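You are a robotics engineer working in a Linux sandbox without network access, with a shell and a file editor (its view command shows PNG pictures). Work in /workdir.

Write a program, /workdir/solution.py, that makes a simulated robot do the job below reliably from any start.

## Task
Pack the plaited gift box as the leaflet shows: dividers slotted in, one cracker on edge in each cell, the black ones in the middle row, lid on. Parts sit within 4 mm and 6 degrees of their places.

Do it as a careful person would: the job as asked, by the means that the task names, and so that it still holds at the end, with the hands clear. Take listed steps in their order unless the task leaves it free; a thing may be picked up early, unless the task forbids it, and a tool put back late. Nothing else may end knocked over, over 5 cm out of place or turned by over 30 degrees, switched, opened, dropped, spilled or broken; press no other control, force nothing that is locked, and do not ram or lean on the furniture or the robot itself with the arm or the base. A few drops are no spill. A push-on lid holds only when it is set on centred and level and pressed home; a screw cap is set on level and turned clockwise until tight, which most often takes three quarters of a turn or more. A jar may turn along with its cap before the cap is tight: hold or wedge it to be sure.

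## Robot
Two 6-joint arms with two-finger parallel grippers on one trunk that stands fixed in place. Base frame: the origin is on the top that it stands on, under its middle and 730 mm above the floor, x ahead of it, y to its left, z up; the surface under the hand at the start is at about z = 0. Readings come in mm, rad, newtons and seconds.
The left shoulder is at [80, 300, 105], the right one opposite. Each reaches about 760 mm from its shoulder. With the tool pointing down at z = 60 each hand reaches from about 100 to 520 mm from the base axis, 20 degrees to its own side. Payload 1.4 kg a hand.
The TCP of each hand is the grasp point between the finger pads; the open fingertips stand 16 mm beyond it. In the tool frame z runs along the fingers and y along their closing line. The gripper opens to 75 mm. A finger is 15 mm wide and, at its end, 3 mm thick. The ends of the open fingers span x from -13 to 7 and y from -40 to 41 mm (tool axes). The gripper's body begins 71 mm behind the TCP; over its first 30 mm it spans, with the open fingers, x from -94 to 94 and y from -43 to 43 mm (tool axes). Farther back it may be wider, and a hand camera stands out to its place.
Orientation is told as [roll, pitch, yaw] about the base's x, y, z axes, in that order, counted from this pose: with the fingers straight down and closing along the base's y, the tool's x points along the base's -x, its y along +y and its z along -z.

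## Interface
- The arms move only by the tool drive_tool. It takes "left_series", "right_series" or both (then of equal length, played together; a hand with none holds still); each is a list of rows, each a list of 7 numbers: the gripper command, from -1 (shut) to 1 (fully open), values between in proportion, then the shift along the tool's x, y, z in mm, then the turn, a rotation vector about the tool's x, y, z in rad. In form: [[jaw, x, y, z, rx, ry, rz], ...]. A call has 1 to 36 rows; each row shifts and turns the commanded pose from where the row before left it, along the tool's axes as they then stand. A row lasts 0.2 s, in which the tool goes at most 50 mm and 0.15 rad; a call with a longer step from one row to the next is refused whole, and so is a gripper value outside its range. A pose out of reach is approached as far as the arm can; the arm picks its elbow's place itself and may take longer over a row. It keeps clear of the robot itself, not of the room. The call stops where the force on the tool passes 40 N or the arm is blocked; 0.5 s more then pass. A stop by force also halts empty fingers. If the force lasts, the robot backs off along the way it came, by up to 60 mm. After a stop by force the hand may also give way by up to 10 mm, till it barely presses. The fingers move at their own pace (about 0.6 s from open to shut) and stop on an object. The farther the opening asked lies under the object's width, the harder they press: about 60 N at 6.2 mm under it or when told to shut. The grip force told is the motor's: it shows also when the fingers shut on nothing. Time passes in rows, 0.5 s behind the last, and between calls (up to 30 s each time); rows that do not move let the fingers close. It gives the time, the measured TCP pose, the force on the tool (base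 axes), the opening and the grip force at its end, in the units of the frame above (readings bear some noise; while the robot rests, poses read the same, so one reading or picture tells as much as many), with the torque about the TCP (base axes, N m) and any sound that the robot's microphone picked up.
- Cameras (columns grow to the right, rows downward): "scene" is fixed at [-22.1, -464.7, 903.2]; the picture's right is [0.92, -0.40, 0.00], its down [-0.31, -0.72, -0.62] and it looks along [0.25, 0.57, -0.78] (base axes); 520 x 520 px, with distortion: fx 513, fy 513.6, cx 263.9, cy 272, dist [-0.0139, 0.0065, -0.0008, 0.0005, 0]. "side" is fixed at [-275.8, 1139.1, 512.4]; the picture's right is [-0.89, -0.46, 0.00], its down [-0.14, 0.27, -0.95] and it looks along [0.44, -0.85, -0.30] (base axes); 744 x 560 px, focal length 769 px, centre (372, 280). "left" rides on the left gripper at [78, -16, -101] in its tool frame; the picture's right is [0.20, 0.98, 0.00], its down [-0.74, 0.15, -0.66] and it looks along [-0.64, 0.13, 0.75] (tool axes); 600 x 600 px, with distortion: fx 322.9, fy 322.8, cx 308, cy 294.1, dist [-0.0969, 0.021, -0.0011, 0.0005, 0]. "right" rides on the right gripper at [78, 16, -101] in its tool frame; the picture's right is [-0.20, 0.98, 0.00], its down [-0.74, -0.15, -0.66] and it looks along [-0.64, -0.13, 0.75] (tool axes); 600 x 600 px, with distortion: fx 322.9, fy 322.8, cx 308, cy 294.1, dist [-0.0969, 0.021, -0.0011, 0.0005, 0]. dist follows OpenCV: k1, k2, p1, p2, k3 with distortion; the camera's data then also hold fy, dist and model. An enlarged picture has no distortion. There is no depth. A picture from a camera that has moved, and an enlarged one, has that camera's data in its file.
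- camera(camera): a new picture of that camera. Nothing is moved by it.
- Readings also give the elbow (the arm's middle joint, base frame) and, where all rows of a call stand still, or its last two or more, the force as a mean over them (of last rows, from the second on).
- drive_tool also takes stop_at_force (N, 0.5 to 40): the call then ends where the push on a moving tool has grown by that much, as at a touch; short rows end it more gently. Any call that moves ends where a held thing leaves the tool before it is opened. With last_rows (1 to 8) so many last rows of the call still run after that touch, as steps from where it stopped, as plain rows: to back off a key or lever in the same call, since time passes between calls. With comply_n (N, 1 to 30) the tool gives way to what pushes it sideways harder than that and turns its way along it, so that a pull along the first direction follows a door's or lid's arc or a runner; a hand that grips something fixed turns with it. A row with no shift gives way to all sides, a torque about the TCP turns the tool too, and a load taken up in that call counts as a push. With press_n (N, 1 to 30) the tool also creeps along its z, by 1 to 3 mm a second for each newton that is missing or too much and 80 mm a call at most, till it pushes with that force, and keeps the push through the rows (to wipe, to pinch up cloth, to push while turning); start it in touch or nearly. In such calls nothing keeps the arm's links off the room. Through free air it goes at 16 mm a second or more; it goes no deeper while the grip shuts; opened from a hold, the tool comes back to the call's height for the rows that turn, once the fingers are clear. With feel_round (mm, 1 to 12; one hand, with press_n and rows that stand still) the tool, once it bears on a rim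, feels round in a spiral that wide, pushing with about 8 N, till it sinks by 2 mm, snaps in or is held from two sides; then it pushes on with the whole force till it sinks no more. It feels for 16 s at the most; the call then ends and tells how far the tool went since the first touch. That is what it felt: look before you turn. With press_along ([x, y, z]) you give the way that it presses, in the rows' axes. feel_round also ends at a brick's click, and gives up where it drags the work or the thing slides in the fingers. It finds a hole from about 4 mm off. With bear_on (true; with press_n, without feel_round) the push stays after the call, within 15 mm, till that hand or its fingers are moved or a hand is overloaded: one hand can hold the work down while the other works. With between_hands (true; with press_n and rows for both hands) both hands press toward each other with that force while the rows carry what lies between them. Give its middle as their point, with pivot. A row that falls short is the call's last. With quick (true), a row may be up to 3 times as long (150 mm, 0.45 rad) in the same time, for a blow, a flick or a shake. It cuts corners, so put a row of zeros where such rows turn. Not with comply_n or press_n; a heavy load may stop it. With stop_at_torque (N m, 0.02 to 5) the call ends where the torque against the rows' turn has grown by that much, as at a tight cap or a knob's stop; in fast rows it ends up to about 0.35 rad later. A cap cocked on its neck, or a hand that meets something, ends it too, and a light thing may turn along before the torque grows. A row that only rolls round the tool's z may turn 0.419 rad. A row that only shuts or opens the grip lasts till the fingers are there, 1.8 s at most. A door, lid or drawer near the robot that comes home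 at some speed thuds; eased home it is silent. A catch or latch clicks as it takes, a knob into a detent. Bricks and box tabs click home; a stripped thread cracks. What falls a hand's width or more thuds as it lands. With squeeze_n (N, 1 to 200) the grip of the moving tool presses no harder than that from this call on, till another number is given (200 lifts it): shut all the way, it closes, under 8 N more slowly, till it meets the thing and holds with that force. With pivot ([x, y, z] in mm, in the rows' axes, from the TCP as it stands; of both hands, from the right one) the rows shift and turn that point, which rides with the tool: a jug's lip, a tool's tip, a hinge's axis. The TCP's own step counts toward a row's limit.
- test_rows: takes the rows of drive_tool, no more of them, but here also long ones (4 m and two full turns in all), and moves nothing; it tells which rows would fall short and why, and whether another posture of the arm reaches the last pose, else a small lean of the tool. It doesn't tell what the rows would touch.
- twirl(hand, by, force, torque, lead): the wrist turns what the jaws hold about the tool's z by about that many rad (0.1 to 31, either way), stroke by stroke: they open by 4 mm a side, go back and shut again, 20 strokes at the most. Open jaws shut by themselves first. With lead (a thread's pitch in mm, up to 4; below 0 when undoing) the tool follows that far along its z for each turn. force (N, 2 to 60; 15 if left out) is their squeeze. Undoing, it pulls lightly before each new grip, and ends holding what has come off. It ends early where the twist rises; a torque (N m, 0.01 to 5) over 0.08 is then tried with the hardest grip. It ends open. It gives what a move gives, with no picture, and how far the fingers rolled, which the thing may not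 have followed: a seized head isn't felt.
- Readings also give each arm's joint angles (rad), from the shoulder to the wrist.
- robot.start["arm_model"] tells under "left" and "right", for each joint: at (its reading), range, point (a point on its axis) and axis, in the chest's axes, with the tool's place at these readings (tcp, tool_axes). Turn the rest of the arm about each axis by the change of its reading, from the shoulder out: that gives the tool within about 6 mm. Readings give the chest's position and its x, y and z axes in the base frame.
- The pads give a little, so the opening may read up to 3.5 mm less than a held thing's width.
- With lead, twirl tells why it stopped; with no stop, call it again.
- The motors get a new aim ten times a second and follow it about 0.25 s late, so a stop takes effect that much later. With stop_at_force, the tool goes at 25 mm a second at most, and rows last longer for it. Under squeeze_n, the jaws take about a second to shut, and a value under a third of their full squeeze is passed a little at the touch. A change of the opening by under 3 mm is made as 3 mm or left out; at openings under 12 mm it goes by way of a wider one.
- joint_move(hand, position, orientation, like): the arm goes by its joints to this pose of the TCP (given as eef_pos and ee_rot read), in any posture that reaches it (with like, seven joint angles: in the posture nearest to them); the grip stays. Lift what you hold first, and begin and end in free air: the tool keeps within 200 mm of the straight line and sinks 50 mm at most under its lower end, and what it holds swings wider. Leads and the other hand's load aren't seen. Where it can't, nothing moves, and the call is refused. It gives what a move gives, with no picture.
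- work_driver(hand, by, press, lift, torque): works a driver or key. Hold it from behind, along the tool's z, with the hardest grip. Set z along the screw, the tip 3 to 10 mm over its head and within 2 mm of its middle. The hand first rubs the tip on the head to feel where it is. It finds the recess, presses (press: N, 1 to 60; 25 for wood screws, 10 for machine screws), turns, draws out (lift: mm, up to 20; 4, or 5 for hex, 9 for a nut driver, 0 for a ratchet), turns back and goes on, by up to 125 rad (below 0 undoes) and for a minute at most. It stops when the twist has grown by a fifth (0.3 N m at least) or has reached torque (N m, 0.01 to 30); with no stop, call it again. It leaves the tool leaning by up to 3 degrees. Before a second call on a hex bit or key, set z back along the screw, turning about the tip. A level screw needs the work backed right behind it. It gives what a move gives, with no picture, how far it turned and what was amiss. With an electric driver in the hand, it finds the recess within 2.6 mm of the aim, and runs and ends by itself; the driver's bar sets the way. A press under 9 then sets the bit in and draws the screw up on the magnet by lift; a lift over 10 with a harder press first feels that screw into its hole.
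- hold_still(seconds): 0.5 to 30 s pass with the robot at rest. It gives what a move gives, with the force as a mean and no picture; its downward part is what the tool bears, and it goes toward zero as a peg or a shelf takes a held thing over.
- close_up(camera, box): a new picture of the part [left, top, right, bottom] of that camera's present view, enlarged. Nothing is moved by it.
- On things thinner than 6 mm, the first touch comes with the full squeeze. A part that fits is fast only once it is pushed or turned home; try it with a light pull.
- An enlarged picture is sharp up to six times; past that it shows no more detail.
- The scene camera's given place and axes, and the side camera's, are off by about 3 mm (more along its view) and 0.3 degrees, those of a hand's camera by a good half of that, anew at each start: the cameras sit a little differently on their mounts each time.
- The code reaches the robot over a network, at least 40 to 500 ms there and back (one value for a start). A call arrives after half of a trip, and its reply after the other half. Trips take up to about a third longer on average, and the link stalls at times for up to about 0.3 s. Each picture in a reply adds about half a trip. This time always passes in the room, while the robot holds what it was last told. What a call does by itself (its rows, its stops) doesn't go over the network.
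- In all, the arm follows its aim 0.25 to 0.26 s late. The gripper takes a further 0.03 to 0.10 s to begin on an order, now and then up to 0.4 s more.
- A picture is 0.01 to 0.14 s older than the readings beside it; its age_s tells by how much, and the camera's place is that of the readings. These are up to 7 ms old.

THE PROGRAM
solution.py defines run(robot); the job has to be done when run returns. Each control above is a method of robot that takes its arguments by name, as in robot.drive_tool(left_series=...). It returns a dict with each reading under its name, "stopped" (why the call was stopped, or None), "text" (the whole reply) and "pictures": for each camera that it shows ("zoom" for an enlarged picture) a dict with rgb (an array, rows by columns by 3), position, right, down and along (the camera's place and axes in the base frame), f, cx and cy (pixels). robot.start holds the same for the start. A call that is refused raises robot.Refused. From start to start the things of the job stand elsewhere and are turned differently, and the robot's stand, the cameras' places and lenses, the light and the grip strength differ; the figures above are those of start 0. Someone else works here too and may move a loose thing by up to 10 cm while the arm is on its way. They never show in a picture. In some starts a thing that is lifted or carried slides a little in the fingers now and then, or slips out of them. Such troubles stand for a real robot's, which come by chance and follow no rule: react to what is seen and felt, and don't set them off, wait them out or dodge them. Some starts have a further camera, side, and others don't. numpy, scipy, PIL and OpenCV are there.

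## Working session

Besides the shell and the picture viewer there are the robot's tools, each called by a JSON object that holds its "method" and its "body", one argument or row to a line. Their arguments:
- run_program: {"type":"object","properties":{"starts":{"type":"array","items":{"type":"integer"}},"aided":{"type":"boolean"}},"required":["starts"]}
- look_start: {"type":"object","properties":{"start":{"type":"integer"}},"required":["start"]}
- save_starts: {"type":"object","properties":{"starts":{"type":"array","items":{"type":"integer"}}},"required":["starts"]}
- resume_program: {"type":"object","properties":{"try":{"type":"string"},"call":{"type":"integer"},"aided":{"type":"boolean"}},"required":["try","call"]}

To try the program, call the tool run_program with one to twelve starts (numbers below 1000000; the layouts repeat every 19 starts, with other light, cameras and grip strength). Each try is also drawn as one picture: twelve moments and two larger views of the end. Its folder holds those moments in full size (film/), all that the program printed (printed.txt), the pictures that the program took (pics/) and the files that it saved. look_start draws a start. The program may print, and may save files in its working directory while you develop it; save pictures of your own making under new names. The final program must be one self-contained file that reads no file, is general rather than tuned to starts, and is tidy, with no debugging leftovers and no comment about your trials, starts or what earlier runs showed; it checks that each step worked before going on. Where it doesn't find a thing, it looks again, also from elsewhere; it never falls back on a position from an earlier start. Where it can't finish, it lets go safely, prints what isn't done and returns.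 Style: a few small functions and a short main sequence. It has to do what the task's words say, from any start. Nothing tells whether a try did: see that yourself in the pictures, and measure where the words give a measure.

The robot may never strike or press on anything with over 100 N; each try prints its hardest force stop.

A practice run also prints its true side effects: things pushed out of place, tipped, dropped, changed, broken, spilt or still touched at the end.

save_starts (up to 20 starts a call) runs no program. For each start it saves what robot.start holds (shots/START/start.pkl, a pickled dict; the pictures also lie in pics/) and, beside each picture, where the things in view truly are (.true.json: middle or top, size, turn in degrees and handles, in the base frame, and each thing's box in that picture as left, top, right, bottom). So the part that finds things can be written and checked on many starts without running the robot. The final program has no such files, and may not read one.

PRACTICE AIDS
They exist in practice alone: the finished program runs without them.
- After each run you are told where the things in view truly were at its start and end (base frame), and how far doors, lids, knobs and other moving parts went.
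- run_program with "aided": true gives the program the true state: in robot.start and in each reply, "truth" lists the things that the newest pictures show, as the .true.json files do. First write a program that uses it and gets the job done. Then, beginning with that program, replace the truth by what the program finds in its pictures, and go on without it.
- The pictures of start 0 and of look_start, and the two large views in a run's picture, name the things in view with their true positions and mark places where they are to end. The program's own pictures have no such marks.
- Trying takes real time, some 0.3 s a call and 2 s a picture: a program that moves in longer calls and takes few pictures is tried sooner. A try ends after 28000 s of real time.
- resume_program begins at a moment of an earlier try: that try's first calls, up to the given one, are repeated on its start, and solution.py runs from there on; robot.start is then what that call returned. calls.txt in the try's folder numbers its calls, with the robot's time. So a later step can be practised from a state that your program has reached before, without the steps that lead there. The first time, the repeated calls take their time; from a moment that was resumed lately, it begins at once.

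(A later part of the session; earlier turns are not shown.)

```bash
cd /workdir; sed -n 520,960p solution.py
```

```text
        """The log of how likely these pixels are on a surface; blown out ones as likely as they are common in its sample."""
        plain = -5 * np.log1p((((seen[where] - mean) / spread) ** 2).sum(-1) / 6) - np.log(spread).sum()
        return np.where(blown[where], 6.2 + np.log(blown[sample].sum() / (sample.sum() + 20) + 0.02), plain)

    own = likelihood(..., look, spread, guessed & valid)
    bare = valid & (cv2.dilate(np.uint8(guessed), np.ones((3, 3))) == 0)
    for surface in np.unique(surfaces[bare]):
        sample, near = bare & (surfaces == surface), cv2.dilate(np.uint8(surfaces == surface), np.ones((5, 5))) > 0
        mean = np.median(seen[sample], axis=0)
        spread = np.hypot(1.48 * np.median(abs(seen[sample] - mean), axis=0), 0.03)
        rest[near] = np.maximum(rest[near], likelihood(near, mean, spread, sample))
    return view, np.float32(np.dstack([valid * np.tanh((own - rest) / 2), np.minimum(depth, 9e3)]))


def coverage(view, clue, spots, normals, seeds):
    """For each set of points on a hull, how much of the evidence they cover: about -1 to 1 if they are as far off as their seed."""
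    rays = spots - view.pose[:3, 3]
    like, behind = pick(clue, view.pixels(spots) / 2, border=cv2.BORDER_CONSTANT).transpose(2, 0, 1)
    area = (-(normals * rays).sum(2)).clip(0) / norm(rays, axis=2) ** 3 * ((seeds - view.pose)[:, None, :3, 3] ** 2).sum(2)
    return 4 * (like * area * (rays @ view.pose[:3, 2] < behind + 4)).mean(1)


def hunt(clues, shape, seeds, spread, obstacles=()):
    """The pose near one of the seeds at which a shape's outline fits the evidence best, and a score.

    The rows of spread are the shifts and turns by which it may be off. It has to rest on the table or the obstacles.
    """
    hull, random = ConvexHull(shape.corners - shape.middle), np.random.default_rng(0)
    (points, normals), planes = skin(hull, 2000), faces(hull)
    seeds, amounts = np.array(seeds) @ frame(shape.middle), np.zeros((len(seeds), 6))
    for keep, step, count in np.geomspace((min(60 + len(seeds) / 50, 600), 1, 30), (15, 0.05, 2000), 16):
        poses = seeds @ frames((amounts @ spread)[:, :3], Rotation.from_rotvec((amounts @ spread)[:, 3:]))
        lowest = (poses[:, 2, :3] @ hull.points.T).min(1)
        poses[:, 2, 3] = np.maximum(poses[:, 2, 3], -lowest - 1)
        axes, places = poses[:, :3, :3], poses[:, None, :3, 3]
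        spots, facing = (vectors[:int(count)] @ axes.transpose(0, 2, 1) for vectors in (points, normals))
        scores = np.mean([coverage(*clue, spots + places, facing, seeds) for clue in clues], axis=0) - 0.0005 * (amounts ** 2).sum(1)
        if len(obstacles) and len(poses) < 2000:
            room = np.array([(planes[:, :3] @ local.T + planes[:, 3:]).max(0) for local in np.float32((obstacles - places) @ axes)])
            scores -= 0.003 * (-room - 0.5).clip(0, 4).sum(1) + 0.01 * (np.minimum(room.min(1), poses[:, 2, 3] + lowest) - 2).clip(0)
        best = np.repeat(np.resize(np.argsort(-scores)[:int(keep)], int(keep)), 8)
        seeds, amounts = seeds[best], amounts[best] + random.normal(size=(len(best), 6)) * step * (np.arange(len(best)) % 8 / 5)[:, None]
    return poses[best[0]] @ frame(-shape.middle), scores[best[0]]


# ---------------------------------------------------------------- arms

JOINT_RANGE = np.array([(-2.5, -1.53, 0.3, -1.53, 0.04, -2.05), (2.5, 2.05, 3.05, 1.53, 3.10, 2.05)])
UPPER_ARM, FOREARM, ELBOW_BEND, WRIST, TOOL_REACH = 264.0, 252.3, 1.811, 74.0, np.array([-44, 0, -166.3])
FINGER_CUTS = [cuboid((-7.6, 4.9), (0.4, 3.2), [16]), cuboid((-31.3, 4.9), (1.7, 8), [-10.7]),
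               cuboid((-52.9, 5.4), (2.8, 17.6), [-35]), cuboid((-90, 10), (0, 28), [-62])]
PALM, CAMERA = cuboid((-100, 16), (-62, 62), (-130, -60)), cuboid((16, 100), (-40, 40), (-130, -78))
HAND_POINTS = np.vstack([cuboid((-95, -44, 12), (-45, 0, 45), (-65, -110)), cuboid((45, 90), (-16, 16), [-105]), [(0, 0, 0)]])
FINGERTIPS = cuboid((-8, 5), (-20, 20), [16])
POSTS = np.vstack([cuboid([60], (-300, 300), (20, 60, 100)), cuboid([-10], [0], range(0, 300, 40))])
TRAVEL_HEIGHT = 95
FOLDED, STRETCHED = (-0.4, 2.0, 0.4, np.pi / 2, 0), (0.7, 1.0, 0.3, np.pi / 2, 0)


def fingers(opening):
    """Both fingers in three lengths each, from the tips back."""
    return [(np.vstack(cuts) + (0, opening / 2, 0)) * (1, side, 1) for cuts in zip(FINGER_CUTS, FINGER_CUTS[1:]) for side in (-1, 1)]


@functools.lru_cache
def hand(*openings):
    """The room that a hand takes up while its fingers go through these openings."""
    return Shape(painted('grey', [*np.concatenate([fingers(opening) for opening in openings], axis=1), PALM, CAMERA]))


class Arm:
    """One arm. Its poses are true ones: the readings plus the error that its camera last measured."""

    def __init__(self, robot, side):
        self.robot, self.side, self.base = robot, side, np.array([60, 300 if side == 'left' else -300, 105.0])
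        self.read(robot.start)
        self.mount = self.given_mount = inv(self.reading) @ camera_pose(robot.start['pictures'][side])
        self.error, self.jaw, self.parked, self.mount_errors = np.eye(4), 1.0, False, []
        self.partner = self.part = self.hold = None

    def read(self, reply):
        turn = Rotation.from_euler('xyz', reply[self.side + '_ee_rot']).as_rotvec()
        self.reading = frame(reply[self.side + '_eef_pos'], turn) @ DOWN
        self.opening, self.squeeze = reply[self.side + '_opening'], reply[self.side + '_grasp_force']

    def corrected(self, pose, error):
        return frame(pose[:3, 3]) @ error @ frame(-pose[:3, 3]) @ pose

    def pose(self):
        return self.corrected(self.reading, self.error)

    def to_reading(self, pose):
        return self.corrected(pose, frame(-self.error[:3, 3], -turn_of(self.error)))

    def correct(self, motion):
        """Takes note that the hand truly is at motion @ pose."""
        true, read = motion @ self.pose(), self.reading
        self.error = frame(true[:3, 3] - read[:3, 3], turn_of(true @ inv(read)))

    def grips(self):
        """Whether something is between the fingers; a slack grip is read a second time."""
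        if self.opening > 0.8 and self.squeeze < 0.8:
            self.read(self.robot.hold_still(seconds=1.5))
        return self.opening > 0.8 and self.squeeze > 0.8

    def links(self, q):
        """Poses of the shoulder, elbow, wrist and tool at these joint angles."""
        shoulder = upright(self.base, q[0]) @ frame((20, 0, 0), (0, q[1], 0))
        elbow = shoulder @ frame((0, 0, UPPER_ARM), (0, q[2] - ELBOW_BEND, 0))
        wrist = elbow @ frame((FOREARM, 0, 0), (0, q[3] + ELBOW_BEND - np.pi, 0))
        roll = wrist @ frame((0, 0, -WRIST), (q[4] - np.pi / 2, 0, 0)) @ upright((0, 0, 0), q[5])
        return shoulder, elbow, wrist, roll @ frame(TOOL_REACH) @ DOWN

    def joints(self, reading):
        """Joint angles for a reading; the farther it lies beyond the arm's reach, the farther the elbow is outside its range."""
        centre = mapped(reading, TOOL_REACH) - self.base
        swivel = np.arctan2(centre[1], centre[0])
        axes = upright((0, 0, 0), -swivel) @ reading @ DOWN
        pitch = np.arctan2(axes[0, 2], axes[2, 2])
        out, up = norm(centre[:2]) - 20 + WRIST * np.sin(pitch), centre[2] + WRIST * np.cos(pitch)
        span = np.hypot(out, up)
        a, b = (np.arccos(np.clip((p * p + span * span - r * r) / (2 * p * span), -1, 1))
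                for p, r in ((UPPER_ARM, FOREARM), (FOREARM, UPPER_ARM)))
        shoulder, elbow = np.arctan2(out, up) - a, a + b + ELBOW_BEND - np.pi / 2 - max(span - UPPER_ARM - FOREARM, 0) / 100
        return np.array([swivel, shoulder, elbow, pitch + np.pi - shoulder - elbow,
                         np.arccos(np.clip(axes[1, 2], -1, 1)), np.arctan2(axes[1, 0], axes[1, 1])])

    def margin(self, pose):
        """How far the joints stay from their ends at this pose, and the hand from the robot's own parts."""
        reading = self.to_reading(pose)
        q = self.joints(reading)
        upper_arm = np.linspace(*(link[:3, 3] for link in self.links(q)[:2]), 8)
        distance = norm(mapped(reading, HAND_POINTS)[:, None] - np.vstack([POSTS, upper_arm]), axis=2).min()
        return min((q - JOINT_RANGE[0]).min(), (JOINT_RANGE[1] - q).min(), (distance - 65) / 150)

    def skeleton(self, pose):
        """Points along the arm and round the hand at this pose."""
        reading = self.to_reading(pose)
        spots = [link[:3, 3] for link in self.links(self.joints(reading))[:3]] + [mapped(reading, TOOL_REACH)]
        return np.vstack([*np.linspace(spots[:-1], spots[1:], 8), mapped(reading, HAND_POINTS)])

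    def lowest(self, pose):
        """How far the fingertips and what they hold are over the table with the hand at this pose."""
        load = FINGERTIPS if self.hold is None else np.vstack([FINGERTIPS, mapped(self.hold, self.part.shape.corners)])
        return mapped(pose, load)[:, 2].min()

    def aloft(self, pose):
        """The pose with its load at travel height, leant outward as far as the wrist needs for that."""
        x, y = pose[:2, 3] - self.base[:2]
        poses = [self.corrected(pose, frame(turn=np.array([y, -x, 0]) * lean / np.hypot(x, y))) for lean in np.arange(0, 0.8, 0.05)]
        poses = [above(leant, max(0, TRAVEL_HEIGHT - self.lowest(leant))) for leant in poses]
        return max(poses, key=lambda high: min(self.margin(high), 0.06))

    def tips(self, pose, colour='grey'):
        return Thing('fingers', Shape(painted(colour, fingers(self.opening)[:4])), pose)

    def hand_solids(self):
        return [mapped(self.pose(), solid + grown) for solid in (*fingers(self.opening), PALM) for grown in ((1, -1.5, 1), (1, 1.5, 1))]

    def arm_solids(self):
        spots = [self.base - (0, 0, 70)] + [link[:3, 3] for link in self.links(self.joints(self.reading))]
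        spots[-1] = mapped(self.reading, (-44, 0, -90))
        cube = slab(36, 36, (-36, 36))
        return [np.vstack([a + cube, b + cube]) for a, b in zip(spots, spots[1:])] + self.hand_solids()

    def drive(self, rows, **options):
        """Plays rows of shifts and turns, as far as they go, and notices if either hand loses its part."""
        rows = [[self.jaw, *map(float, row)] for row in rows]
        for first in range(0, len(rows), 36):
            reply = self.robot.drive_tool(**{self.side + '_series': rows[first:first + 36]}, **options)
            for arm in (self, self.partner):
                arm.read(reply)
                if arm.hold is not None and not arm.grips():
                    arm.hold = None
                    raise Slipped(arm.pose()[:3, 3])
            if reply['stopped']:
                break

    def follow(self, readings, stride):
        rows, last = [], self.reading
        for reading in readings:
            change, last = inv(last) @ reading, reading
            shift, turn = change[:3, 3], turn_of(change)
            count = int(max(norm(shift) / stride, norm(turn) / 0.13)) + 1
            rows += [np.r_[shift @ frame(turn=turn * i / count)[:3, :3], turn] / count for i in range(count)]
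        self.drive(rows)

    def line(self, pose, stride=12):
        self.follow([self.to_reading(pose)], stride)

    def shift(self, way, stride=4):
        """Moves the hand's aim by this much, wherever the hand has got to."""
        self.line(frame(way) @ self.pose(), stride)

    def touch_down(self):
        """Creeps straight down till the hand bears lightly on something."""
        self.drive(np.zeros((12, 6)), press_n=2, press_along=list(-self.pose()[2, :3]))

    def arc(self, *postures):
        """Readings along the way through these postures, with all joints turning evenly unless the load hangs low."""
        for start, end in zip(postures, postures[1:]):
            for share in np.linspace(0, 1, int(abs(end - start).max() / 0.09) + 2)[1:]:
                reading = self.links(start + (end - start) * share)[-1]
                pose = self.corrected(reading, self.error)
                yield self.to_reading(self.aloft(pose)) if self.lowest(pose) < TRAVEL_HEIGHT - 8 else reading

    def folded(self, swivel):
        """The folded posture at this swivel, but on the arm's own side while the other arm is at work."""
        return np.r_[swivel if self.partner.parked or swivel * self.base[1] > 0 else 0, FOLDED]

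    def swing(self, end, fold):
        """Goes up and, clear of all things, to a posture: folded on the way if asked to, or else if it is held up.

        Tells whether it has got there.
        """
        self.parked = False
        for fold in (fold, True):
            high = self.to_reading(self.aloft(self.pose()))
            start = self.joints(high)
            self.follow([high, *self.arc(start, *[self.folded(start[0]), self.folded(end[0])] * fold, end)], 40)
            if norm((self.reading - self.links(end)[-1])[:3, 3]) < 50:
                return True
            self.shift((0, 0, 40), stride=12)
        return False

    def travel(self, pose):
        """Goes to a place over this pose; tells whether the hand has got there."""
        return self.swing(self.joints(self.to_reading(self.aloft(pose))), self.parked)

    def park(self):
        """Turns the arm outward and stretches it there, out of the way and out of view."""
        self.parked = self.parked or self.swing(np.r_[2.4 * np.sign(self.base[1]), STRETCHED], True)

    def set_jaws(self, width):
        self.jaw = float(np.clip(width / 37.5 - 1, -1, 1))
        self.drive(np.zeros((1, 6)))

    def let_go(self, width):
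        self.hold = None
        self.set_jaws(width)

    def ease_to(self, width):
        """Shuts to this width, ending in the fingers' shortest and gentlest strokes: asked for a little less, they go just 3 mm."""
        strokes = int(np.clip((self.opening - width) // 3 - 1, 1, 3))
        self.set_jaws(width + 3 * strokes)
        for _ in range(strokes):
            self.set_jaws(self.opening - 2.4)

    def pinch(self, width):
        """Shuts lightly on a brittle thing: again and again, each time 1 mm farther, till the fingers bear on it."""
        wide = self.opening
        for aim in np.arange(min(width + 4.1, 68.1), width - 6, -1):
            self.ease_to(aim)
            if self.squeeze > (3.3 if self.opening < width + 0.5 else 7):
                return
            self.set_jaws(wide)

    def look(self, points=None):
        """A view from the hand camera, enlarged round the given points. Both hands are masked, but for the other's holding tips."""
        box = (0, 0, 600, 600)
        if points is not None:
            lens = self.robot.start['pictures'][self.side]
            seen = mapped(inv(self.pose() @ self.mount), points)
            pixels = (seen[:, :2] / np.maximum(seen[:, 2:], 1) * lens['f'] + (lens['cx'], lens['cy'])).clip(0, 600)
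            half = np.clip(np.ptp(pixels, axis=0).max() / 2 + 20, 100, 300)
            middle = ((pixels.min(0) + pixels.max(0)) / 2).clip(half, 600 - half)
            box = (*(middle - half), *(middle + half))
        view = View(self.robot.close_up(camera=self.side, box=[int(edge) for edge in box])['pictures']['zoom'])
        if self.hold is None:
            self.find_fingers(view)
        view.pose = self.pose() @ self.mount
        view.hide(self.hand_solids() + self.partner.hand_solids()[0 if self.partner.hold is None else 8:])
        return view

    def find_fingers(self, view):
        """Learns from the empty fingers in the view how the camera truly sits on the hand."""
        view.pose = self.given_mount
        for colour in ('grey', 'dark'):
            motion, score = fit(view, [self.tips(np.eye(4), colour)], [], np.eye(4), np.repeat([2, 0.002], 3), tries=3, blur=2.5)
            self.mount_errors.append((score, *motion[:3, 3]))
        errors = np.array(self.mount_errors)
        self.mount = frame(-np.median(errors[errors[:, 0] >= 0.7 * errors[:, 0].max(), 1:], axis=0)) @ self.given_mount


# ---------------------------------------------------------------- the job

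ROUGH, FINE = np.array([8, 8, 8, 0.04, 0.04, 0.04]), np.array([3, 3, 3, 0.015, 0.015, 0.015])
IN_JIG = np.array([1.5, 1.5, 0.2, 0.002, 0.002, 0.01])
IN_HOLDER = np.array([2.5, 0.7, 0.2, 0.01, 0.002, 0.005])
IN_HAND = np.array([2, 0.8, 2, 0.002, 0.02, 0.002])
ASTRAY = np.array([8, 0.3, 6, 0, 0.08, 0])
LENGTHWISE = np.array([15, 1, 2, 0.005, 0.02, 0.005])
IN_PLACE = np.array([2, 2, 2, 0.03, 0.01, 0.02])
ON_TABLE = np.array([5, 5, 0.3, 0.002, 0.002, 0.1])
ANYHOW = np.array([5, 5, 5, 0.1, 0.1, 0.1])
IN_SEAT = {'stand': (1.5, 0.6, 0.3, 0.03, 0, 0.02), 'box': (2.5, 1.5, 0.3, 0.001, 0, 0.02), 'block': (10, 0.4, 0.3, 0.03, 0, 0.005)}
AROUND = [frame((radius * np.cos(turn), radius * np.sin(turn), 0))
          for radius, count in ((32, 6), (58, 12), (88, 18)) for turn in np.arange(count) * 2 * np.pi / count]
LEAST_SCORE = {'box': 0.2, 'lid': 0.3, 'block': 0.24, 'stand': 0.2, 'fingers': 0.12}
# Stances of a watching hand: turns round the box, distances, and heights with tilts.
AT_CORNER = ((0.6, 0.45, -0.45, 0.3, -0.3), (220, 240, 260), ((150, 0.6), (160, 0.4), (130, 0.7)))
AT_END = ((0, 0.2, -0.2, 0.4), (200, 225, 250), ((215, 0.3), (195, 0.4), (170, 0.5)))
ARM_ERROR, BERTH, ATTEMPTS = 14, 15, 8


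def corners(group):
    return np.vstack([thing.corners() for thing in group])


def sliding(pose, shift, turn):
    """The ways in which a thing at this pose can slide and turn on the table, as rows in its own axes."""
    return np.kron(np.eye(2), pose[:3, :3]) * np.c_[[shift, shift, 0, 0, 0, turn]]


def cloud(things, spot, reach):
    points = np.vstack([mapped(thing.pose, thing.shape.cloud) for thing in things])
    return points[norm(points - spot, axis=1) < reach]


def clearance(shape, pose, points):
    """How far a shape at this pose stays from the points and from the table, which it may just touch."""
    local = np.float32(mapped(inv(pose), points).T)
    return min(mapped(pose, shape.corners)[:, 2].min() + 3,
               *((planes[:, :3] @ local + planes[:, 3:]).max(0).min(initial=99) for planes, _ in shape.parts))


def backed(grip, distance):
    return frame(grip.back * distance) @ grip.pose


def way_round(arm, part, goal, grasp):
    """The better of a part's two ways round in its place, with the hand at this pose on it, and the joints' room then."""
    heights = (0, HANDLING[part.name].entry + 20)
    return max(((goal @ way, min(arm.margin(above(goal @ way, height) @ grasp) for height in heights)) for way in BOTH_WAYS),
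               key=lambda choice: choice[1])


# A way to take a part: its merit, the joints' room at the goal, the part's spin, the grip, and whether the part can be
# packed so or has to change hands first.
Option = collections.namedtuple('Option', 'merit room spin grip packs')


def options(arm, part, goal, obstacles, berth):
    """The ways in which the arm may take a part, keeping its hand this berth from the obstacles if it can.

    A cracker that stands is best not spun, for it would roll in its cell.
    """
    handling, points = HANDLING[part.name], cloud(obstacles, part.middle(), 200)
    for grip in handling.grips:
        room = way_round(arm, part, goal, grip.pose)[1]
        packs = grip.packs and room > -0.1
        for spin in handling.spins:
            clear = np.inf
            for distance in (-3 if grip.packs else 5, 35):
                if clear > -6:
                    clear = min(clear, clearance(hand(grip.opening, grip.width), part.pose @ spin @ backed(grip, distance), points))
            if clear > -6:
                merit = grip.merit + 3 * packs + 1.5 * min(clear / berth, 1) + 0.7 * min(clear, 0) - (spin[2, 2] < 1) * part.pose[2, 2]
                yield Option(merit, room if packs else 1, spin, grip, packs)


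def rate(arm, pose, option, distance):
    """An option's merit with the part at this pose: the more room for the joints and the steeper the way in, the better."""
    pose = pose @ option.spin
    room = min(option.room, *(arm.margin(pose @ backed(option.grip, back)) for back in (0, distance)))
    return option.merit + 10 * min(room, 0.15) + room / 2 - 20 * (room < -0.1) + 3 * pose[2, :3] @ option.grip.back


def plan(arms, part, goal, obstacles, berth, attempt):
    """The best arm and option; with each further attempt more is left to chance."""
    random = np.random.default_rng(attempt)
    merit, arm, option = max(((rate(arm, part.pose, option, 33) - 0.1 * arm.parked + 0.06 * attempt * random.normal(), arm, option)
                              for arm in arms for option in options(arm, part, goal, obstacles, berth)),
                             key=lambda choice: choice[0], default=(-99, None, None))
    if merit < -8:
        raise Trouble('no hand can get at it')
    return arm, option


def meeting(giver, taker, part, goal):
    """A pose of the giver's hand in the air from which the other hand can take the part."""
    aloft = frame((0, 0, 500))
    ways = sorted(options(taker, Thing(part.name, part.shape, aloft @ giver.hold), goal,
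                          [Thing('hand', hand(round(giver.opening)), aloft)], BERTH), key=lambda option: -option.merit)
    ways = [option for option in ways if option.merit > ways[0].merit - 0.6]
    random, choices = np.random.default_rng(0), []
    for pose in scatter((310, 0, 230), (80, 110, 40), 12000):
        wrist = mapped(pose, TOOL_REACH)
        if ways and wrist[2] > 170 and (wrist - pose[:3, 3])[1] * np.sign(giver.base[1]) > 40 and (room := giver.margin(pose)) > 0.12:
            choices += [(rate(taker, pose @ giver.hold, ways[index], 90) + 3 * min(room, 0.3), pose)
                        for index in random.integers(len(ways), size=10)]
    if not choices:
        raise Trouble('it cannot change hands')
    return max(choices, key=lambda choice: choice[0])[1]


def vacancy(arm, part, box, things):
    """A pose of the hand at which its part rests on a free piece of the table."""
    taken = KDTree(cloud(things, box.middle(), 600)[:, :2])
    spot = max(cuboid(range(170, 451, 20), box.pose[1, 3] + np.arange(-240, 241, 20), [0]),
               key=lambda spot: taken.query(spot[:2])[0] - 2 * max(abs(norm(spot - arm.base) - 325), 125))

    def resting(yaw, tilt):
        pose = upright((0, 0, 0), yaw) @ frame(turn=(0, -tilt, 0)) @ DOWN
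        pose = frame(spot - mapped(pose @ arm.hold, part.shape.middle)) @ pose
        return above(pose, -arm.lowest(pose))

    def merit(pose):
        surface = mapped(pose @ arm.hold, part.shape.cloud)
        return 100 * min(arm.margin(pose), 0.1) + min(taken.query(surface[:, :2])[0].min(), 20) / 3 - surface[:, 2].mean() / 4

    return max((resting(yaw, tilt) for yaw in np.arange(12) * np.pi / 6 for tilt in np.arange(-0.3, 0.61, 0.1)), key=merit)


def lookout(arm, box, stances, busy):
    """A pose on the arm's own side of the box for watching it: at the first stance that is in reach and clear of the
    other arm at its busy poses."""
    others = np.vstack([arm.partner.skeleton(pose) for pose in busy])
    poses = [upright(box.pose[:3, 3], (turn - np.pi / 2) * np.sign(arm.base[1])) @ frame((-distance, 0, height), (0, -tilt, 0)) @ DOWN
             for turn, distance, (height, tilt) in itertools.product(*stances)]
    return max(poses, key=lambda pose: min(arm.margin(pose), 0.08, (norm(arm.skeleton(pose)[:, None] - others, axis=2).min() - 80) / 250))


def viewpoints(arm, spot, distance, limit):
    """Three poses short of this x from which the hand's camera sees a spot, from sides as unlike as the arm can reach."""
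    poses = [upright(spot, yaw) @ frame(turn=(roll, pitch, 0)) @ DOWN @ frame((0, 0, -distance))
             for yaw in np.arange(12) * np.pi / 6 for roll in (-0.45, 0, 0.45) for pitch in (-0.6, -0.3, 0, 0.3)]
    rooms = np.array([min(arm.margin(pose), 0.08, (limit - mapped(pose, HAND_POINTS)[:, 0].max()) / 150) for pose in poses])
    poses = [pose for pose, room in zip(poses, rooms) if room >= np.sort(rooms)[-6]]
    eyes = np.array([(pose @ arm.mount)[:3, 3] for pose in poses])
    chosen = [eyes[:, 2].argmax()]
    for _ in range(2):
        chosen.append(norm(eyes[:, None] - eyes[chosen], axis=2).min(1).argmax())
    return [poses[index] for index in chosen]


def descent(part, goal, eye):
    """The poses through which a part is steered down: till it has entered its place, a cracker to the floor."""
    if part.name == 'lid':
        x, y = np.sign(mapped(inv(goal), eye.pose()[:3, 3])[:2])
        return [goal @ frame((x * out, y * out, height), (-0.075 * y * slant, 0.05 * x * slant, 0)) for height, out, slant in LID_WAY]
```

```bash
cd /workdir; sed -n 960,1462p solution.py
```

```text
        return [goal @ frame((x * out, y * out, height), (-0.075 * y * slant, 0.05 * x * slant, 0)) for height, out, slant in LID_WAY]
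    heights = HANDLING[part.name].entry + np.array([28, 21, 15, 10, 6, 2, -2, -6, -10])
    return [above(goal, height) for height in (*heights, *((27, 20, 14, 8, 3, -1) if part.name in CRACKER else ()))]


def whole_view(robot, arms, camera):
    """A fixed camera's view, put together from its four enlarged quarters."""
    rows, columns = (size // 2 for size in robot.start['pictures'][camera]['rgb'].shape[:2])
    quarters = [[robot.close_up(camera=camera, box=[x, y, x + columns, y + rows])['pictures']['zoom']
                 for x in (0, columns)] for y in (0, rows)]
    view = View({**quarters[0][0], 'rgb': np.vstack([np.hstack([part['rgb'] for part in row]) for row in quarters])})
    view.hide([solid for arm in arms for solid in arm.arm_solids()])
    return view


class Finder:
    """Knows where the things are, and keeps that up to date by looking."""

    def __init__(self, robot):
        self.robot, self.arms = robot, [Arm(robot, 'left'), Arm(robot, 'right')]
        self.arms[0].partner, self.arms[1].partner = self.arms[::-1]
        self.things, self.box, self.easel = [], None, None

    def family(self, holder):
        return [holder] + [thing for thing in self.things if thing.holder is holder is not thing]

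    def rest(self, group):
        return [thing for thing in self.things if thing not in group]

    def missing(self):
        return [name for name, (count, _) in SOUGHT.items() for _ in range(count - sum(t.name == name for t in self.things))]

    def outlooks(self):
        """Views of the table, one after the other, from ever other places."""
        for arm in self.arms:
            arm.park()
        for camera in ('scene', 'side'):
            if camera in self.robot.start['pictures']:
                yield whole_view(self.robot, self.arms, camera)
        for arm in self.arms:
            for turn in (-np.pi / 2, np.pi / 2):
                arm.travel(upright((300, arm.base[1], 210), turn) @ frame(turn=(0, -0.4, 0)) @ DOWN)
                view = arm.look()
                if self.things:
                    self.register(arm, view, self.things, ROUGH, 0.22)
                yield view
            arm.park()

    def survey(self):
        """Finds the block, the stands, the box and the lid."""
        for view in self.outlooks():
            centres = [centre for centre in cuboid((210, 410), range(-700, 701, 200), [0])
                       if view.shows(view.pixels(centre + slab(60, 60, [0]))).any()]
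            for name in dict.fromkeys(self.missing()):
                view.hide([corners(self.family(thing)) for thing in self.things if thing.holder is thing])
                groups = [[Thing(*part[:2], frame((0, *part[2:]))) for part in parts] for parts in SOUGHT[name][1]]
                for group in likely(view, groups, centres):
                    if name in self.missing() and all(norm((group[0].pose - thing.pose)[:2, 3]) > 70 for thing in self.things):
                        for thing in group:
                            thing.holder = group[0]
                        self.things += group
            if not self.missing():
                self.box = next(thing for thing in self.things if thing.name == 'box')
                self.box.pose = max((self.box.pose @ way for way in BOTH_WAYS), key=lambda pose: pose[0, 1])
                self.easel = Thing('easel', EASEL, self.box.pose)
                return
        raise Hopeless('not found: ' + ', '.join(self.missing()))

    def seek(self, holder):
        """Finds a holder that has been moved on the table; tells whether it could."""
        group = self.family(holder)
        others = self.rest(group)
        for view in self.outlooks():
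            for found in likely(view, [group], holder.pose[:3, 3] + slab(70, 70, [0]), others):
                if clearance(holder.shape, found[0].pose, cloud(others, found[0].middle(), 150)) > -12:
                    for thing, there in zip(group, found):
                        thing.pose = there.pose
                    return True
        return False

    def register(self, arm, view, group, spread, least=0.15, around=()):
        """Learns from where a group shows in the view where the hand truly is; tells whether it shows.

        While in doubt, it also tries the group at these shifts around its place.
        """
        others, eye = self.rest(group), frame(view.pose[:3, 3])
        motion, score = fit(view, group, others, eye, spread, tries=5 if spread is ROUGH else 2)
        for shift in around:
            if score < 2 * least:
                further, rival = fit(view, moved(group, shift), others, eye, spread)
                motion, score = (further @ shift, rival) if rival > score + 0.02 else (motion, score)
        if score > least:
            arm.correct(inv(motion))
            view.pose = inv(motion) @ view.pose
        return score > least

    def sight(self, arm, holder, spread=FINE):
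        """An enlarged view of a holder and its parts, from which the hand learns where it truly is.

        If the hand may be far off, a whole view comes first, and what is too much for an arm's error is put down to the holder.
        """
        group, least = self.family(holder), LEAST_SCORE[holder.name]
        if spread is ROUGH:
            if not self.register(arm, arm.look(), group, spread, least, AROUND):
                raise Lost(holder)
            if holder is not self.box:
                error = arm.error[:3, 3] * (1, 1, 0)
                motion = frame(error * (ARM_ERROR / max(norm(error), ARM_ERROR) - 1))
                arm.correct(motion)
                for thing in group:
                    thing.pose = motion @ thing.pose
        view = arm.look(corners(group))
        if not self.register(arm, view, group, spread, 0.7 * least):
            raise Lost(holder)
        return view

    def match(self, view, part, pivot, spread, tries=1):
        """The pose of a divider or the lid at which its edges fit the view best, and the score of that."""
        motion, score = fit(view, [part], self.rest([part]), pivot, spread, tries)
        return motion @ part.pose, score

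    def home(self, arm, part, spread=FINE):
        """A view from which the hand learns where it is to a part: by the part's holder, or by the loose part itself."""
        if part.holder.name in LEAST_SCORE:
            return self.sight(arm, part.holder, spread)
        view, others = arm.look(), self.rest([part])
        self.register(arm, view, others, spread)
        if part.name in CRACKER:
            pose, score = hunt([evidence(view, part, others)], part.shape, [part.pose], sliding(part.pose, spread[0], 0))
        else:
            pose, score = self.match(view, part, frame(part.middle()), ON_TABLE * spread[0] / 5)
        if score < 0.1:
            raise Lost(part)
        part.pose = pose
        return view

    def inspect(self, arm, part, spot, distance):
        """Views of a spot from three sides; where something known stands near a part, they are enlarged round both."""
        arm.partner.park()
        others, views = self.rest([part]), []
        near = [thing for thing in others if thing.holder and len(cloud(self.family(thing.holder)[:1], part.middle(), 70))]
        for pose in viewpoints(arm, spot, distance, self.easel.corners()[:, 0].min()):
            arm.travel(pose)
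            arm.set_jaws(75)
            views.append(arm.look())
            self.register(arm, views[-1], others, ROUGH)
            if near:
                views[-1] = arm.look(corners([*near, part]))
                self.register(arm, views[-1], near, FINE)
        return views

    def seats(self, part):
        """The free places in which a holder would keep the part upright, with their holders."""
        seats = [(holder.pose @ place, holder) for kind, name, place in SEATS if name == part.name
                 for holder in self.things if holder.name == kind]
        return [(seat, holder) for seat, holder in seats
                if all(norm(mapped(seat, part.shape.middle) - thing.middle()) > 12 for thing in self.rest([part]) if thing.name in HANDLING)]

    def identify(self, part, views, spot, reach):
        """Takes a part to be where the views show it best within reach of a spot: in a seat, on the table or anyhow.

        Tells whether they show it at all.
        """
        shape, others, close = part.shape, self.rest([part]), np.max(reach) < 50
        for view in views:
            view.hide([self.easel.corners() - (20, 0, 0)])
        clues = [evidence(view, part, others) for view in views]
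        obstacles = cloud(others, spot, np.ptp(shape.corners) / 2 + 35) if close else ()
        seeds = scatter(spot, reach, 5000 if close else 30000) @ frame(-shape.middle)
        kinds = [(seeds, np.diag(np.repeat([10, 0.33], 3)), obstacles, part, 0)]
        kinds += [([levelled(seed) @ rest for seed in seeds[::3]], sliding(rest, 10, 0.3), obstacles, part, 0.08) for rest in RESTS[part.name]]
        kinds += [([seat], np.diag(IN_SEAT[holder.name]), (), holder, 0.08) for seat, holder in self.seats(part)
                  if (abs(mapped(seat, shape.middle) - spot) < reach + 20).all()]
        finds = [(*hunt(clues, shape, *kind), holder, bonus) for *kind, holder, bonus in kinds]
        part.pose, score, part.holder, bonus = max(finds, key=lambda find: find[1] + find[3])
        if part.name in CRACKER:
            part.pose = part.pose @ frame(turn=(0, np.arctan2(part.pose[2, 0], part.pose[2, 2]), 0))
        return score + bonus > 0.15

    def sharpen(self, part, views):
        """Fits a loose divider's or lid's edges to the views, either way up but in doubt the right way; tells whether they show."""
        middle, finds = frame(part.shape.middle), []
        spread = ON_TABLE if abs(part.pose[2, :3]).max() > 0.9999 and part.pose[2, 3] < LEDGE else ANYHOW
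        for part.pose in (part.pose, part.pose @ middle @ frame(turn=(np.pi, 0, 0)) @ inv(middle)):
            scores = []
            for view, share in zip(views * 2, np.geomspace(1.5, 0.3, 6)):
                part.pose, score = self.match(view, part, frame(part.middle()), spread * share)
                scores.append(score)
            finds.append((part.pose, sum(scores[3:])))
        part.pose, score = max(finds, key=lambda find: find[1] + 0.08 * find[0][2, 2])
        return score > (0.5 if part.name == 'short' else 1.0)

    def examine(self, arm, part):
        """Looks closely at a part, and learns how it lies and in what; tells whether it is there."""
        views = self.inspect(arm, part, part.middle(), 130)
        return self.identify(part, views, part.middle(), 30) and (part.holder is not part or part.name in CRACKER or self.sharpen(part, views))

    def handier(self, spot):
        return min(self.arms, key=lambda arm: abs(norm(spot - arm.base) - 340) + 40 * arm.parked)

    def searches(self, part, spot):
        """Views, with the middle and the reach of what to search in them: round a spot, then all over the table."""
        views = self.inspect(self.handier(spot), part, spot, 200)
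        for reach in (220,) if part.name in CRACKER else (100, 220):
            yield views, spot, np.array([reach, reach, 40])
        for view in self.outlooks():
            yield [view], TABLE_MIDDLE, TABLE_REACH

    def spot_lid(self, lid, spot):
        """Finds the lid by its edges, if it lies on the box, straight or askew, or on the table near a spot."""
        lid.pose, lid.holder = above(self.box.pose, LEDGE + 7), lid
        if self.sharpen(lid, self.inspect(self.handier(lid.middle()), lid, lid.middle(), 150)):
            return True
        lid.pose = frame((*spot[:2], 0))
        return self.seek(lid)

    def locate(self, part, spot):
        """Finds a part that has got away near this spot, passing over what only looks like it."""
        if part.name == 'lid' and self.spot_lid(part, spot):
            return
        part.pose, part.holder = NOWHERE, part
        for views, middle, reach in self.searches(part, np.r_[spot[:2], 30]):
            for _ in range(3):
                seen, guess = self.identify(part, views, middle, reach), part.corners()
                if seen and self.examine(self.handier(part.middle()), part):
                    return
                part.pose, part.holder = NOWHERE, part
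                if not seen:
                    break
                for view in views:
                    view.hide([guess])
        raise Hopeless('it is not to be found')


class Packer(Finder):
    """Moves the parts."""

    def __init__(self, robot):
        super().__init__(robot)
        self.packed, self.packs, self.was_loose = [], False, False

    def carrier(self):
        return next((arm for arm in self.arms if arm.hold is not None), None)

    def hover(self, part, goal, attempt):
        """Brings the best free hand near a part, and chooses anew if the part turns out to be elsewhere or out of reach."""
        giver, arms = self.carrier(), [arm for arm in self.arms if arm.hold is None]
        obstacles = self.rest([part]) + [Thing('hand', hand(round(giver.opening)), giver.pose()) if giver else self.easel]
        for _ in range(2):
            arm, option = plan(arms, part, goal, obstacles, BERTH if giver else 4, attempt)
            arms, part.pose = [arm], part.pose @ option.spin
            if not giver:
                arm.partner.park()
            if not arm.travel(part.pose @ backed(option.grip, 90 if giver else 34)):
                raise Trouble('the hand does not get near')
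            arm.set_jaws(option.grip.opening)
            expected = part.middle()
            self.home(arm, part, ROUGH)
            room = min(arm.margin(part.pose @ backed(option.grip, back)) for back in (0, 34))
            if giver or room > 0.03 and norm(part.middle() - expected) < 20:
                break
        return arm, option

    def approach(self, arm, part, grip):
        """Homes in on a part till it lies between the open fingers."""
        on_table = arm.lowest(part.pose @ grip.pose) < 2
        for distance in (70, 50, 34, 27, 21, 13, 6, 0)[0 if self.carrier() else 2:7 if on_table else 8]:
            aim = part.pose @ backed(grip, distance)
            arm.line(aim)
            view = self.home(arm, part)
            if distance < 21 and norm((arm.pose() - aim)[:3, 3]) > 8:
                raise Trouble('the hand is held up')
            if distance == 21 and part.name in DIVIDERS and part.holder is not part:
                pose, score = self.match(view, part, part.pose, IN_HOLDER)
                part.pose = pose if score > 0.35 else part.pose
        for _ in range(3):
            aside = (inv(arm.pose()) @ part.pose @ backed(grip, distance))[1, 3]
            if abs(aside) < 0.9:
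                break
            arm.shift(arm.pose()[:3, 1] * aside)
            self.home(arm, part)
        if on_table:
            arm.touch_down()
            arm.correct(frame((0, 0, -arm.lowest(arm.pose()))))

    def grasp(self, arm, part, grip):
        """Shuts the fingers on a part, lightly if it is brittle or taken by its edges, and looks how they hold it."""
        off = (inv(arm.pose()) @ part.pose @ grip.pose)[:3, 3]
        if abs(off[1]) > 2.5 or norm(off) > 7.5:
            raise Trouble('the hand does not get there')
        if part.name in CRACKER:
            arm.pinch(grip.width)
        elif grip.width > 40:
            arm.ease_to(grip.width - 2)
            for _ in range(14):
                if arm.squeeze < 3:
                    arm.set_jaws(arm.opening - 2.4)
        else:
            arm.set_jaws(0)
        if not arm.grips():
            raise Trouble('the fingers shut on nothing')
        if arm.opening > grip.width + 1.8:
            raise Trouble('the fingers shut on something else')
        self.home(arm, part)
        off = inv(arm.pose()) @ part.pose @ grip.pose
        arm.part, arm.hold = part, frame(off[:3, 3] * (1, 0, 1), turn_of(off) * (0, 1, 0)) @ inv(grip.pose)

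    def pick(self, part, goal, attempt):
        """Takes a part from where it lies, or from the other hand."""
        giver, (arm, option) = self.carrier(), self.hover(part, goal, attempt)
        try:
            self.approach(arm, part, option.grip)
            self.grasp(arm, part, option.grip)
        except Trouble:
            arm.set_jaws(option.grip.opening)
            arm.shift(part.pose[:3, :3] @ option.grip.back * 40, stride=8)
            raise
        part.holder, self.packs, self.was_loose = None, option.packs, part.holder.name not in SOUGHT
        if giver:
            giver.let_go(giver.opening + 14)
            giver.shift(giver.pose()[:3, 2] * -70, stride=10)
            giver.park()
        else:
            arm.shift((0, 0, 35), stride=8)
        if option.grip.width > 40 and arm.opening < option.grip.width - 7:
            raise Trouble('it has turned in the fingers')

    def fetch(self, part, goal, attempt):
        """Gets a part into a hand that can pack it, by way of the other hand if need be."""
        if not self.carrier():
            self.pick(part, goal, attempt)
        for _ in range(2):
            if self.packs:
                break
            giver = self.carrier()
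            giver.travel(meeting(giver, giver.partner, part, goal))
            part.pose, part.holder = giver.pose() @ giver.hold, giver.tips(giver.pose())
            self.pick(part, goal, attempt)
        if not self.packs:
            raise Trouble('no hand can bring it to its place')

    def post(self, eye, stance):
        """Brings a free hand to a pose from which it watches the box."""
        eye.travel(stance)
        eye.set_jaws(75)
        self.sight(eye, self.box, ROUGH)

    def side_view(self, eye, part):
        view = eye.look(corners([self.box, part]))
        view.hide(eye.partner.hand_solids())
        view.pose = inv(fit(view, [self.box], self.rest([self.box]), self.box.pose, IN_JIG)[0]) @ view.pose
        return view

    def gauge(self, arm, part):
        """Holds a part across the box, where the other hand's camera sees its face and so how it lies between the fingers."""
        eye, grasp = arm.partner, inv(arm.hold)
        pose = arm.aloft(way_round(arm, part, self.box.pose @ ACROSS, grasp)[0] @ grasp)
        stance = lookout(eye, self.box, AT_END, [pose])
        if eye.margin(stance) > 0 and arm.travel(pose):
            self.post(eye, stance)
            self.watch(arm, arm, part, ROUGH)
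            view = self.side_view(eye, part)
            part.pose = hunt([evidence(view, part, self.rest([part]))], part.shape, [part.pose], np.diag(ASTRAY))[0]
            if part.name in DIVIDERS:
                part.pose = self.match(view, part, part.pose @ frame(part.shape.middle), LENGTHWISE, tries=8)[0]
            arm.hold = inv(arm.pose()) @ part.pose
            eye.park()

    def watch(self, eye, arm, part, spread=FINE):
        """Looks at the box and at the part in the hand."""
        part.pose = arm.pose() @ arm.hold
        if eye is arm:
            view = self.sight(arm, self.box, spread)
        else:
            view = self.side_view(eye, part)
            arm.correct(fit(view, [part], self.rest([part]), arm.pose(), spread, tries=5 if spread is ROUGH else 2)[0])
        part.pose = arm.pose() @ arm.hold
        if part.name in DIVIDERS:
            pose, score = self.match(view, part, part.pose @ frame(inv(arm.hold)[:3, 3]), IN_HAND)
            if score > 0.25:
                if gap(pose, part.pose, part.shape.corners) > 4:
                    arm.hold = inv(arm.pose()) @ pose
                part.pose = pose

    def lower(self, eye, arm, part, goal, offset):
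        """Lowers the part step by step, keeping it lined up; tells whether it has got home."""
        entry = HANDLING[part.name].entry
        for aim in descent(part, goal, eye):
            height = aim[2, 3] - goal[2, 3]
            aim = aim @ frame((*offset, 0)) if height > entry - 15 else aim
            if part.name in CRACKER:
                aim = above(aim, max(0, RIM - 1 - mapped(aim @ inv(arm.hold), FINGERTIPS)[:, 2].min()))
            arm.line(aim @ inv(part.pose) @ arm.pose(), stride=5)
            self.watch(eye, arm, part)
            if 3 < height < entry and part.pose[2, 3] - aim[2, 3] > (3 if height > entry - 5 else 5):
                return False
        if part.name in CRACKER:
            return norm((part.pose - goal)[:2, 3]) < 1.3
        for height in np.linspace(height, -2, round(height / 8) + 2)[1:]:
            arm.shift((0, 0, min(0, height + goal[2, 3] - part.pose[2, 3])))
            self.watch(eye, arm, part)
            if part.pose[2, 3] - goal[2, 3] > max(height, 0) + 6:
                return False
        return True

    def place(self, arm, part, goal):
        """Carries a part over its place, lines it up, lowers it home, lets go and looks how it sits."""
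        handling, eye, goal = HANDLING[part.name], arm, way_round(arm, part, goal, inv(arm.hold))[0]
        if part.name == 'lid':
            eye = arm.partner
            self.post(eye, lookout(eye, self.box, AT_CORNER, [above(goal, height) @ inv(arm.hold) for height in (0, 60)]))
        elif self.was_loose:
            self.gauge(arm, part)
        arm.travel(goal @ inv(arm.hold))
        self.watch(eye, arm, part, ROUGH)
        for offset in OFFSETS:
            if self.lower(eye, arm, part, goal, offset):
                break
            arm.shift((0, 0, goal[2, 3] + handling.entry + 30 - part.pose[2, 3]), stride=6)
            self.watch(eye, arm, part)
        else:
            raise Trouble('it does not go in')
        arm.let_go(handling.release)
        arm.shift((0, 0, 30), stride=6)
        self.check(eye, part, goal)

    def check(self, eye, part, goal):
        """Learns how a part sits that has been let go in its place: by its edges if they tell, else from three sides."""
        part.pose, part.holder = goal, self.box
        if part.name not in CRACKER:
            pose, score = self.match(self.sight(eye, self.box), part, goal, IN_PLACE)
            if score > 0.15 and norm((pose - goal)[:3, 3]) < 3.2:
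                return
        if part.name == 'lid' or not self.examine(eye, part):
            raise Lost(part)

    def sits(self, part, goal, slack=1.0):
        off = (mapped(inv(goal), part.middle()) - part.shape.middle) / (2.9, 3.8, 3.5)
        return part.holder is not None and norm(off) < slack and abs(part.pose[:3, 1] @ goal[:3, 1]) > np.cos(0.17)

    def set_down(self, arm):
        """Lays what a hand holds on a free piece of the table."""
        part, others = arm.part, self.rest([arm.part])
        pose = vacancy(arm, part, self.box, [*others, self.easel])
        arm.partner.park()
        arm.travel(pose)
        part.pose = arm.pose() @ arm.hold
        self.register(arm, arm.look(), others, ROUGH)
        arm.line(above(pose, 15))
        arm.touch_down()
        part.pose, part.holder = arm.pose() @ arm.hold, part
        arm.let_go(arm.opening + 14)
        arm.shift((0, 0, 40), stride=8)

    def recover(self, part, trouble):
        """Learns anew where things are after something has gone wrong."""
        lost = trouble.args[0] if isinstance(trouble, Lost) else None
        if lost and lost.name in SOUGHT and lost.pose[2, 2] > 0.9999 and lost.pose[2, 3] < 3 and self.seek(lost):
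            return
        if self.carrier():
            self.set_down(self.carrier())
        elif part.holder and part.holder.name in ('stand', 'block'):
            self.seek(part.holder)
        self.locate(part, trouble.args[0] if isinstance(trouble, Slipped) else part.middle())

    def pack(self, name, place):
        """Brings the nearest part of this name to its place, trying anew while it does not sit there."""
        part, trouble = min((thing for thing in self.things if thing.name == name and thing not in self.packed),
                            key=lambda thing: norm(thing.pose[:2, 3] - (self.box.pose @ place)[:2, 3])), None
        for attempt in range(ATTEMPTS):
            try:
                if trouble:
                    self.recover(part, trouble)
                trouble, goal = None, self.box.pose @ place
                if name in CRACKER or not self.sits(part, goal):
                    self.fetch(part, goal, attempt)
                    self.place(self.carrier(), part, goal)
                if self.sits(part, goal, 1.35 if name in CRACKER and not attempt else 1):
                    part.holder = self.box
                    return self.packed.append(part)
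            except Trouble as error:
                print(f'Trouble with the {name} part: {error}.')
                trouble = error
        raise Hopeless(str(trouble or 'it does not sit in its place'))

    def finish(self):
        """Lays down what is still held and takes both arms out of the way."""
        with contextlib.suppress(Slipped):
            if self.carrier():
                self.set_down(self.carrier())
        for arm in self.arms:
            arm.park()


def run(robot):
    packer = Packer(robot)
    try:
        packer.survey()
        for name, place in STEPS:
            packer.pack(name, place)
    except (Hopeless, robot.Refused) as reason:
        print(f'Stopped: {reason}. Not packed:', ', '.join(name for name, _ in STEPS[len(packer.packed):]))
    packer.finish()
```

```bash
cd /workdir; cp solution.py dev/clean_075.py; mkdir -p dev/old9; cp dev/p[1-6]_*.py dev/old9/; ls runs | sed 's/.*start//' | sort -n | uniq | tr '\n' ' '
```

```text
0 1 2 3 4 5 6 7 8 9 10 16 100 101 102 103 104 105 106 107 108 109 110 111 112 113 114 115 116 117 118 119 120 121 123 124 125 126 127 128 130 131 133 134 135 136 137 138 139 140 141 142 143 144 145 146 147 148 149 150 151 152 153 154 156 158 160 162 165 167 170 171 172 174 175 177 183 184 185 187 188 190 191 193 194 196 206 209 210 211 213 215 216 222 225 226 228 229 231 300 301 302 303 304 305 306 307 308 309 310 311 320 321 322 323 324 325 326 327 329 331 332 333 340 341 342 343 344 400 401 402 403 404 405 406 407 408 409 410 411 420 421 422 423 424 425 426 427 428 429 430 431 1007 1008 1009 1010 1011 1012 1013 1014 1015 1016 1017 1018 1019 1020 1021 1022 1023 1024 1025 1027 1028 1031 1032 1041 
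```

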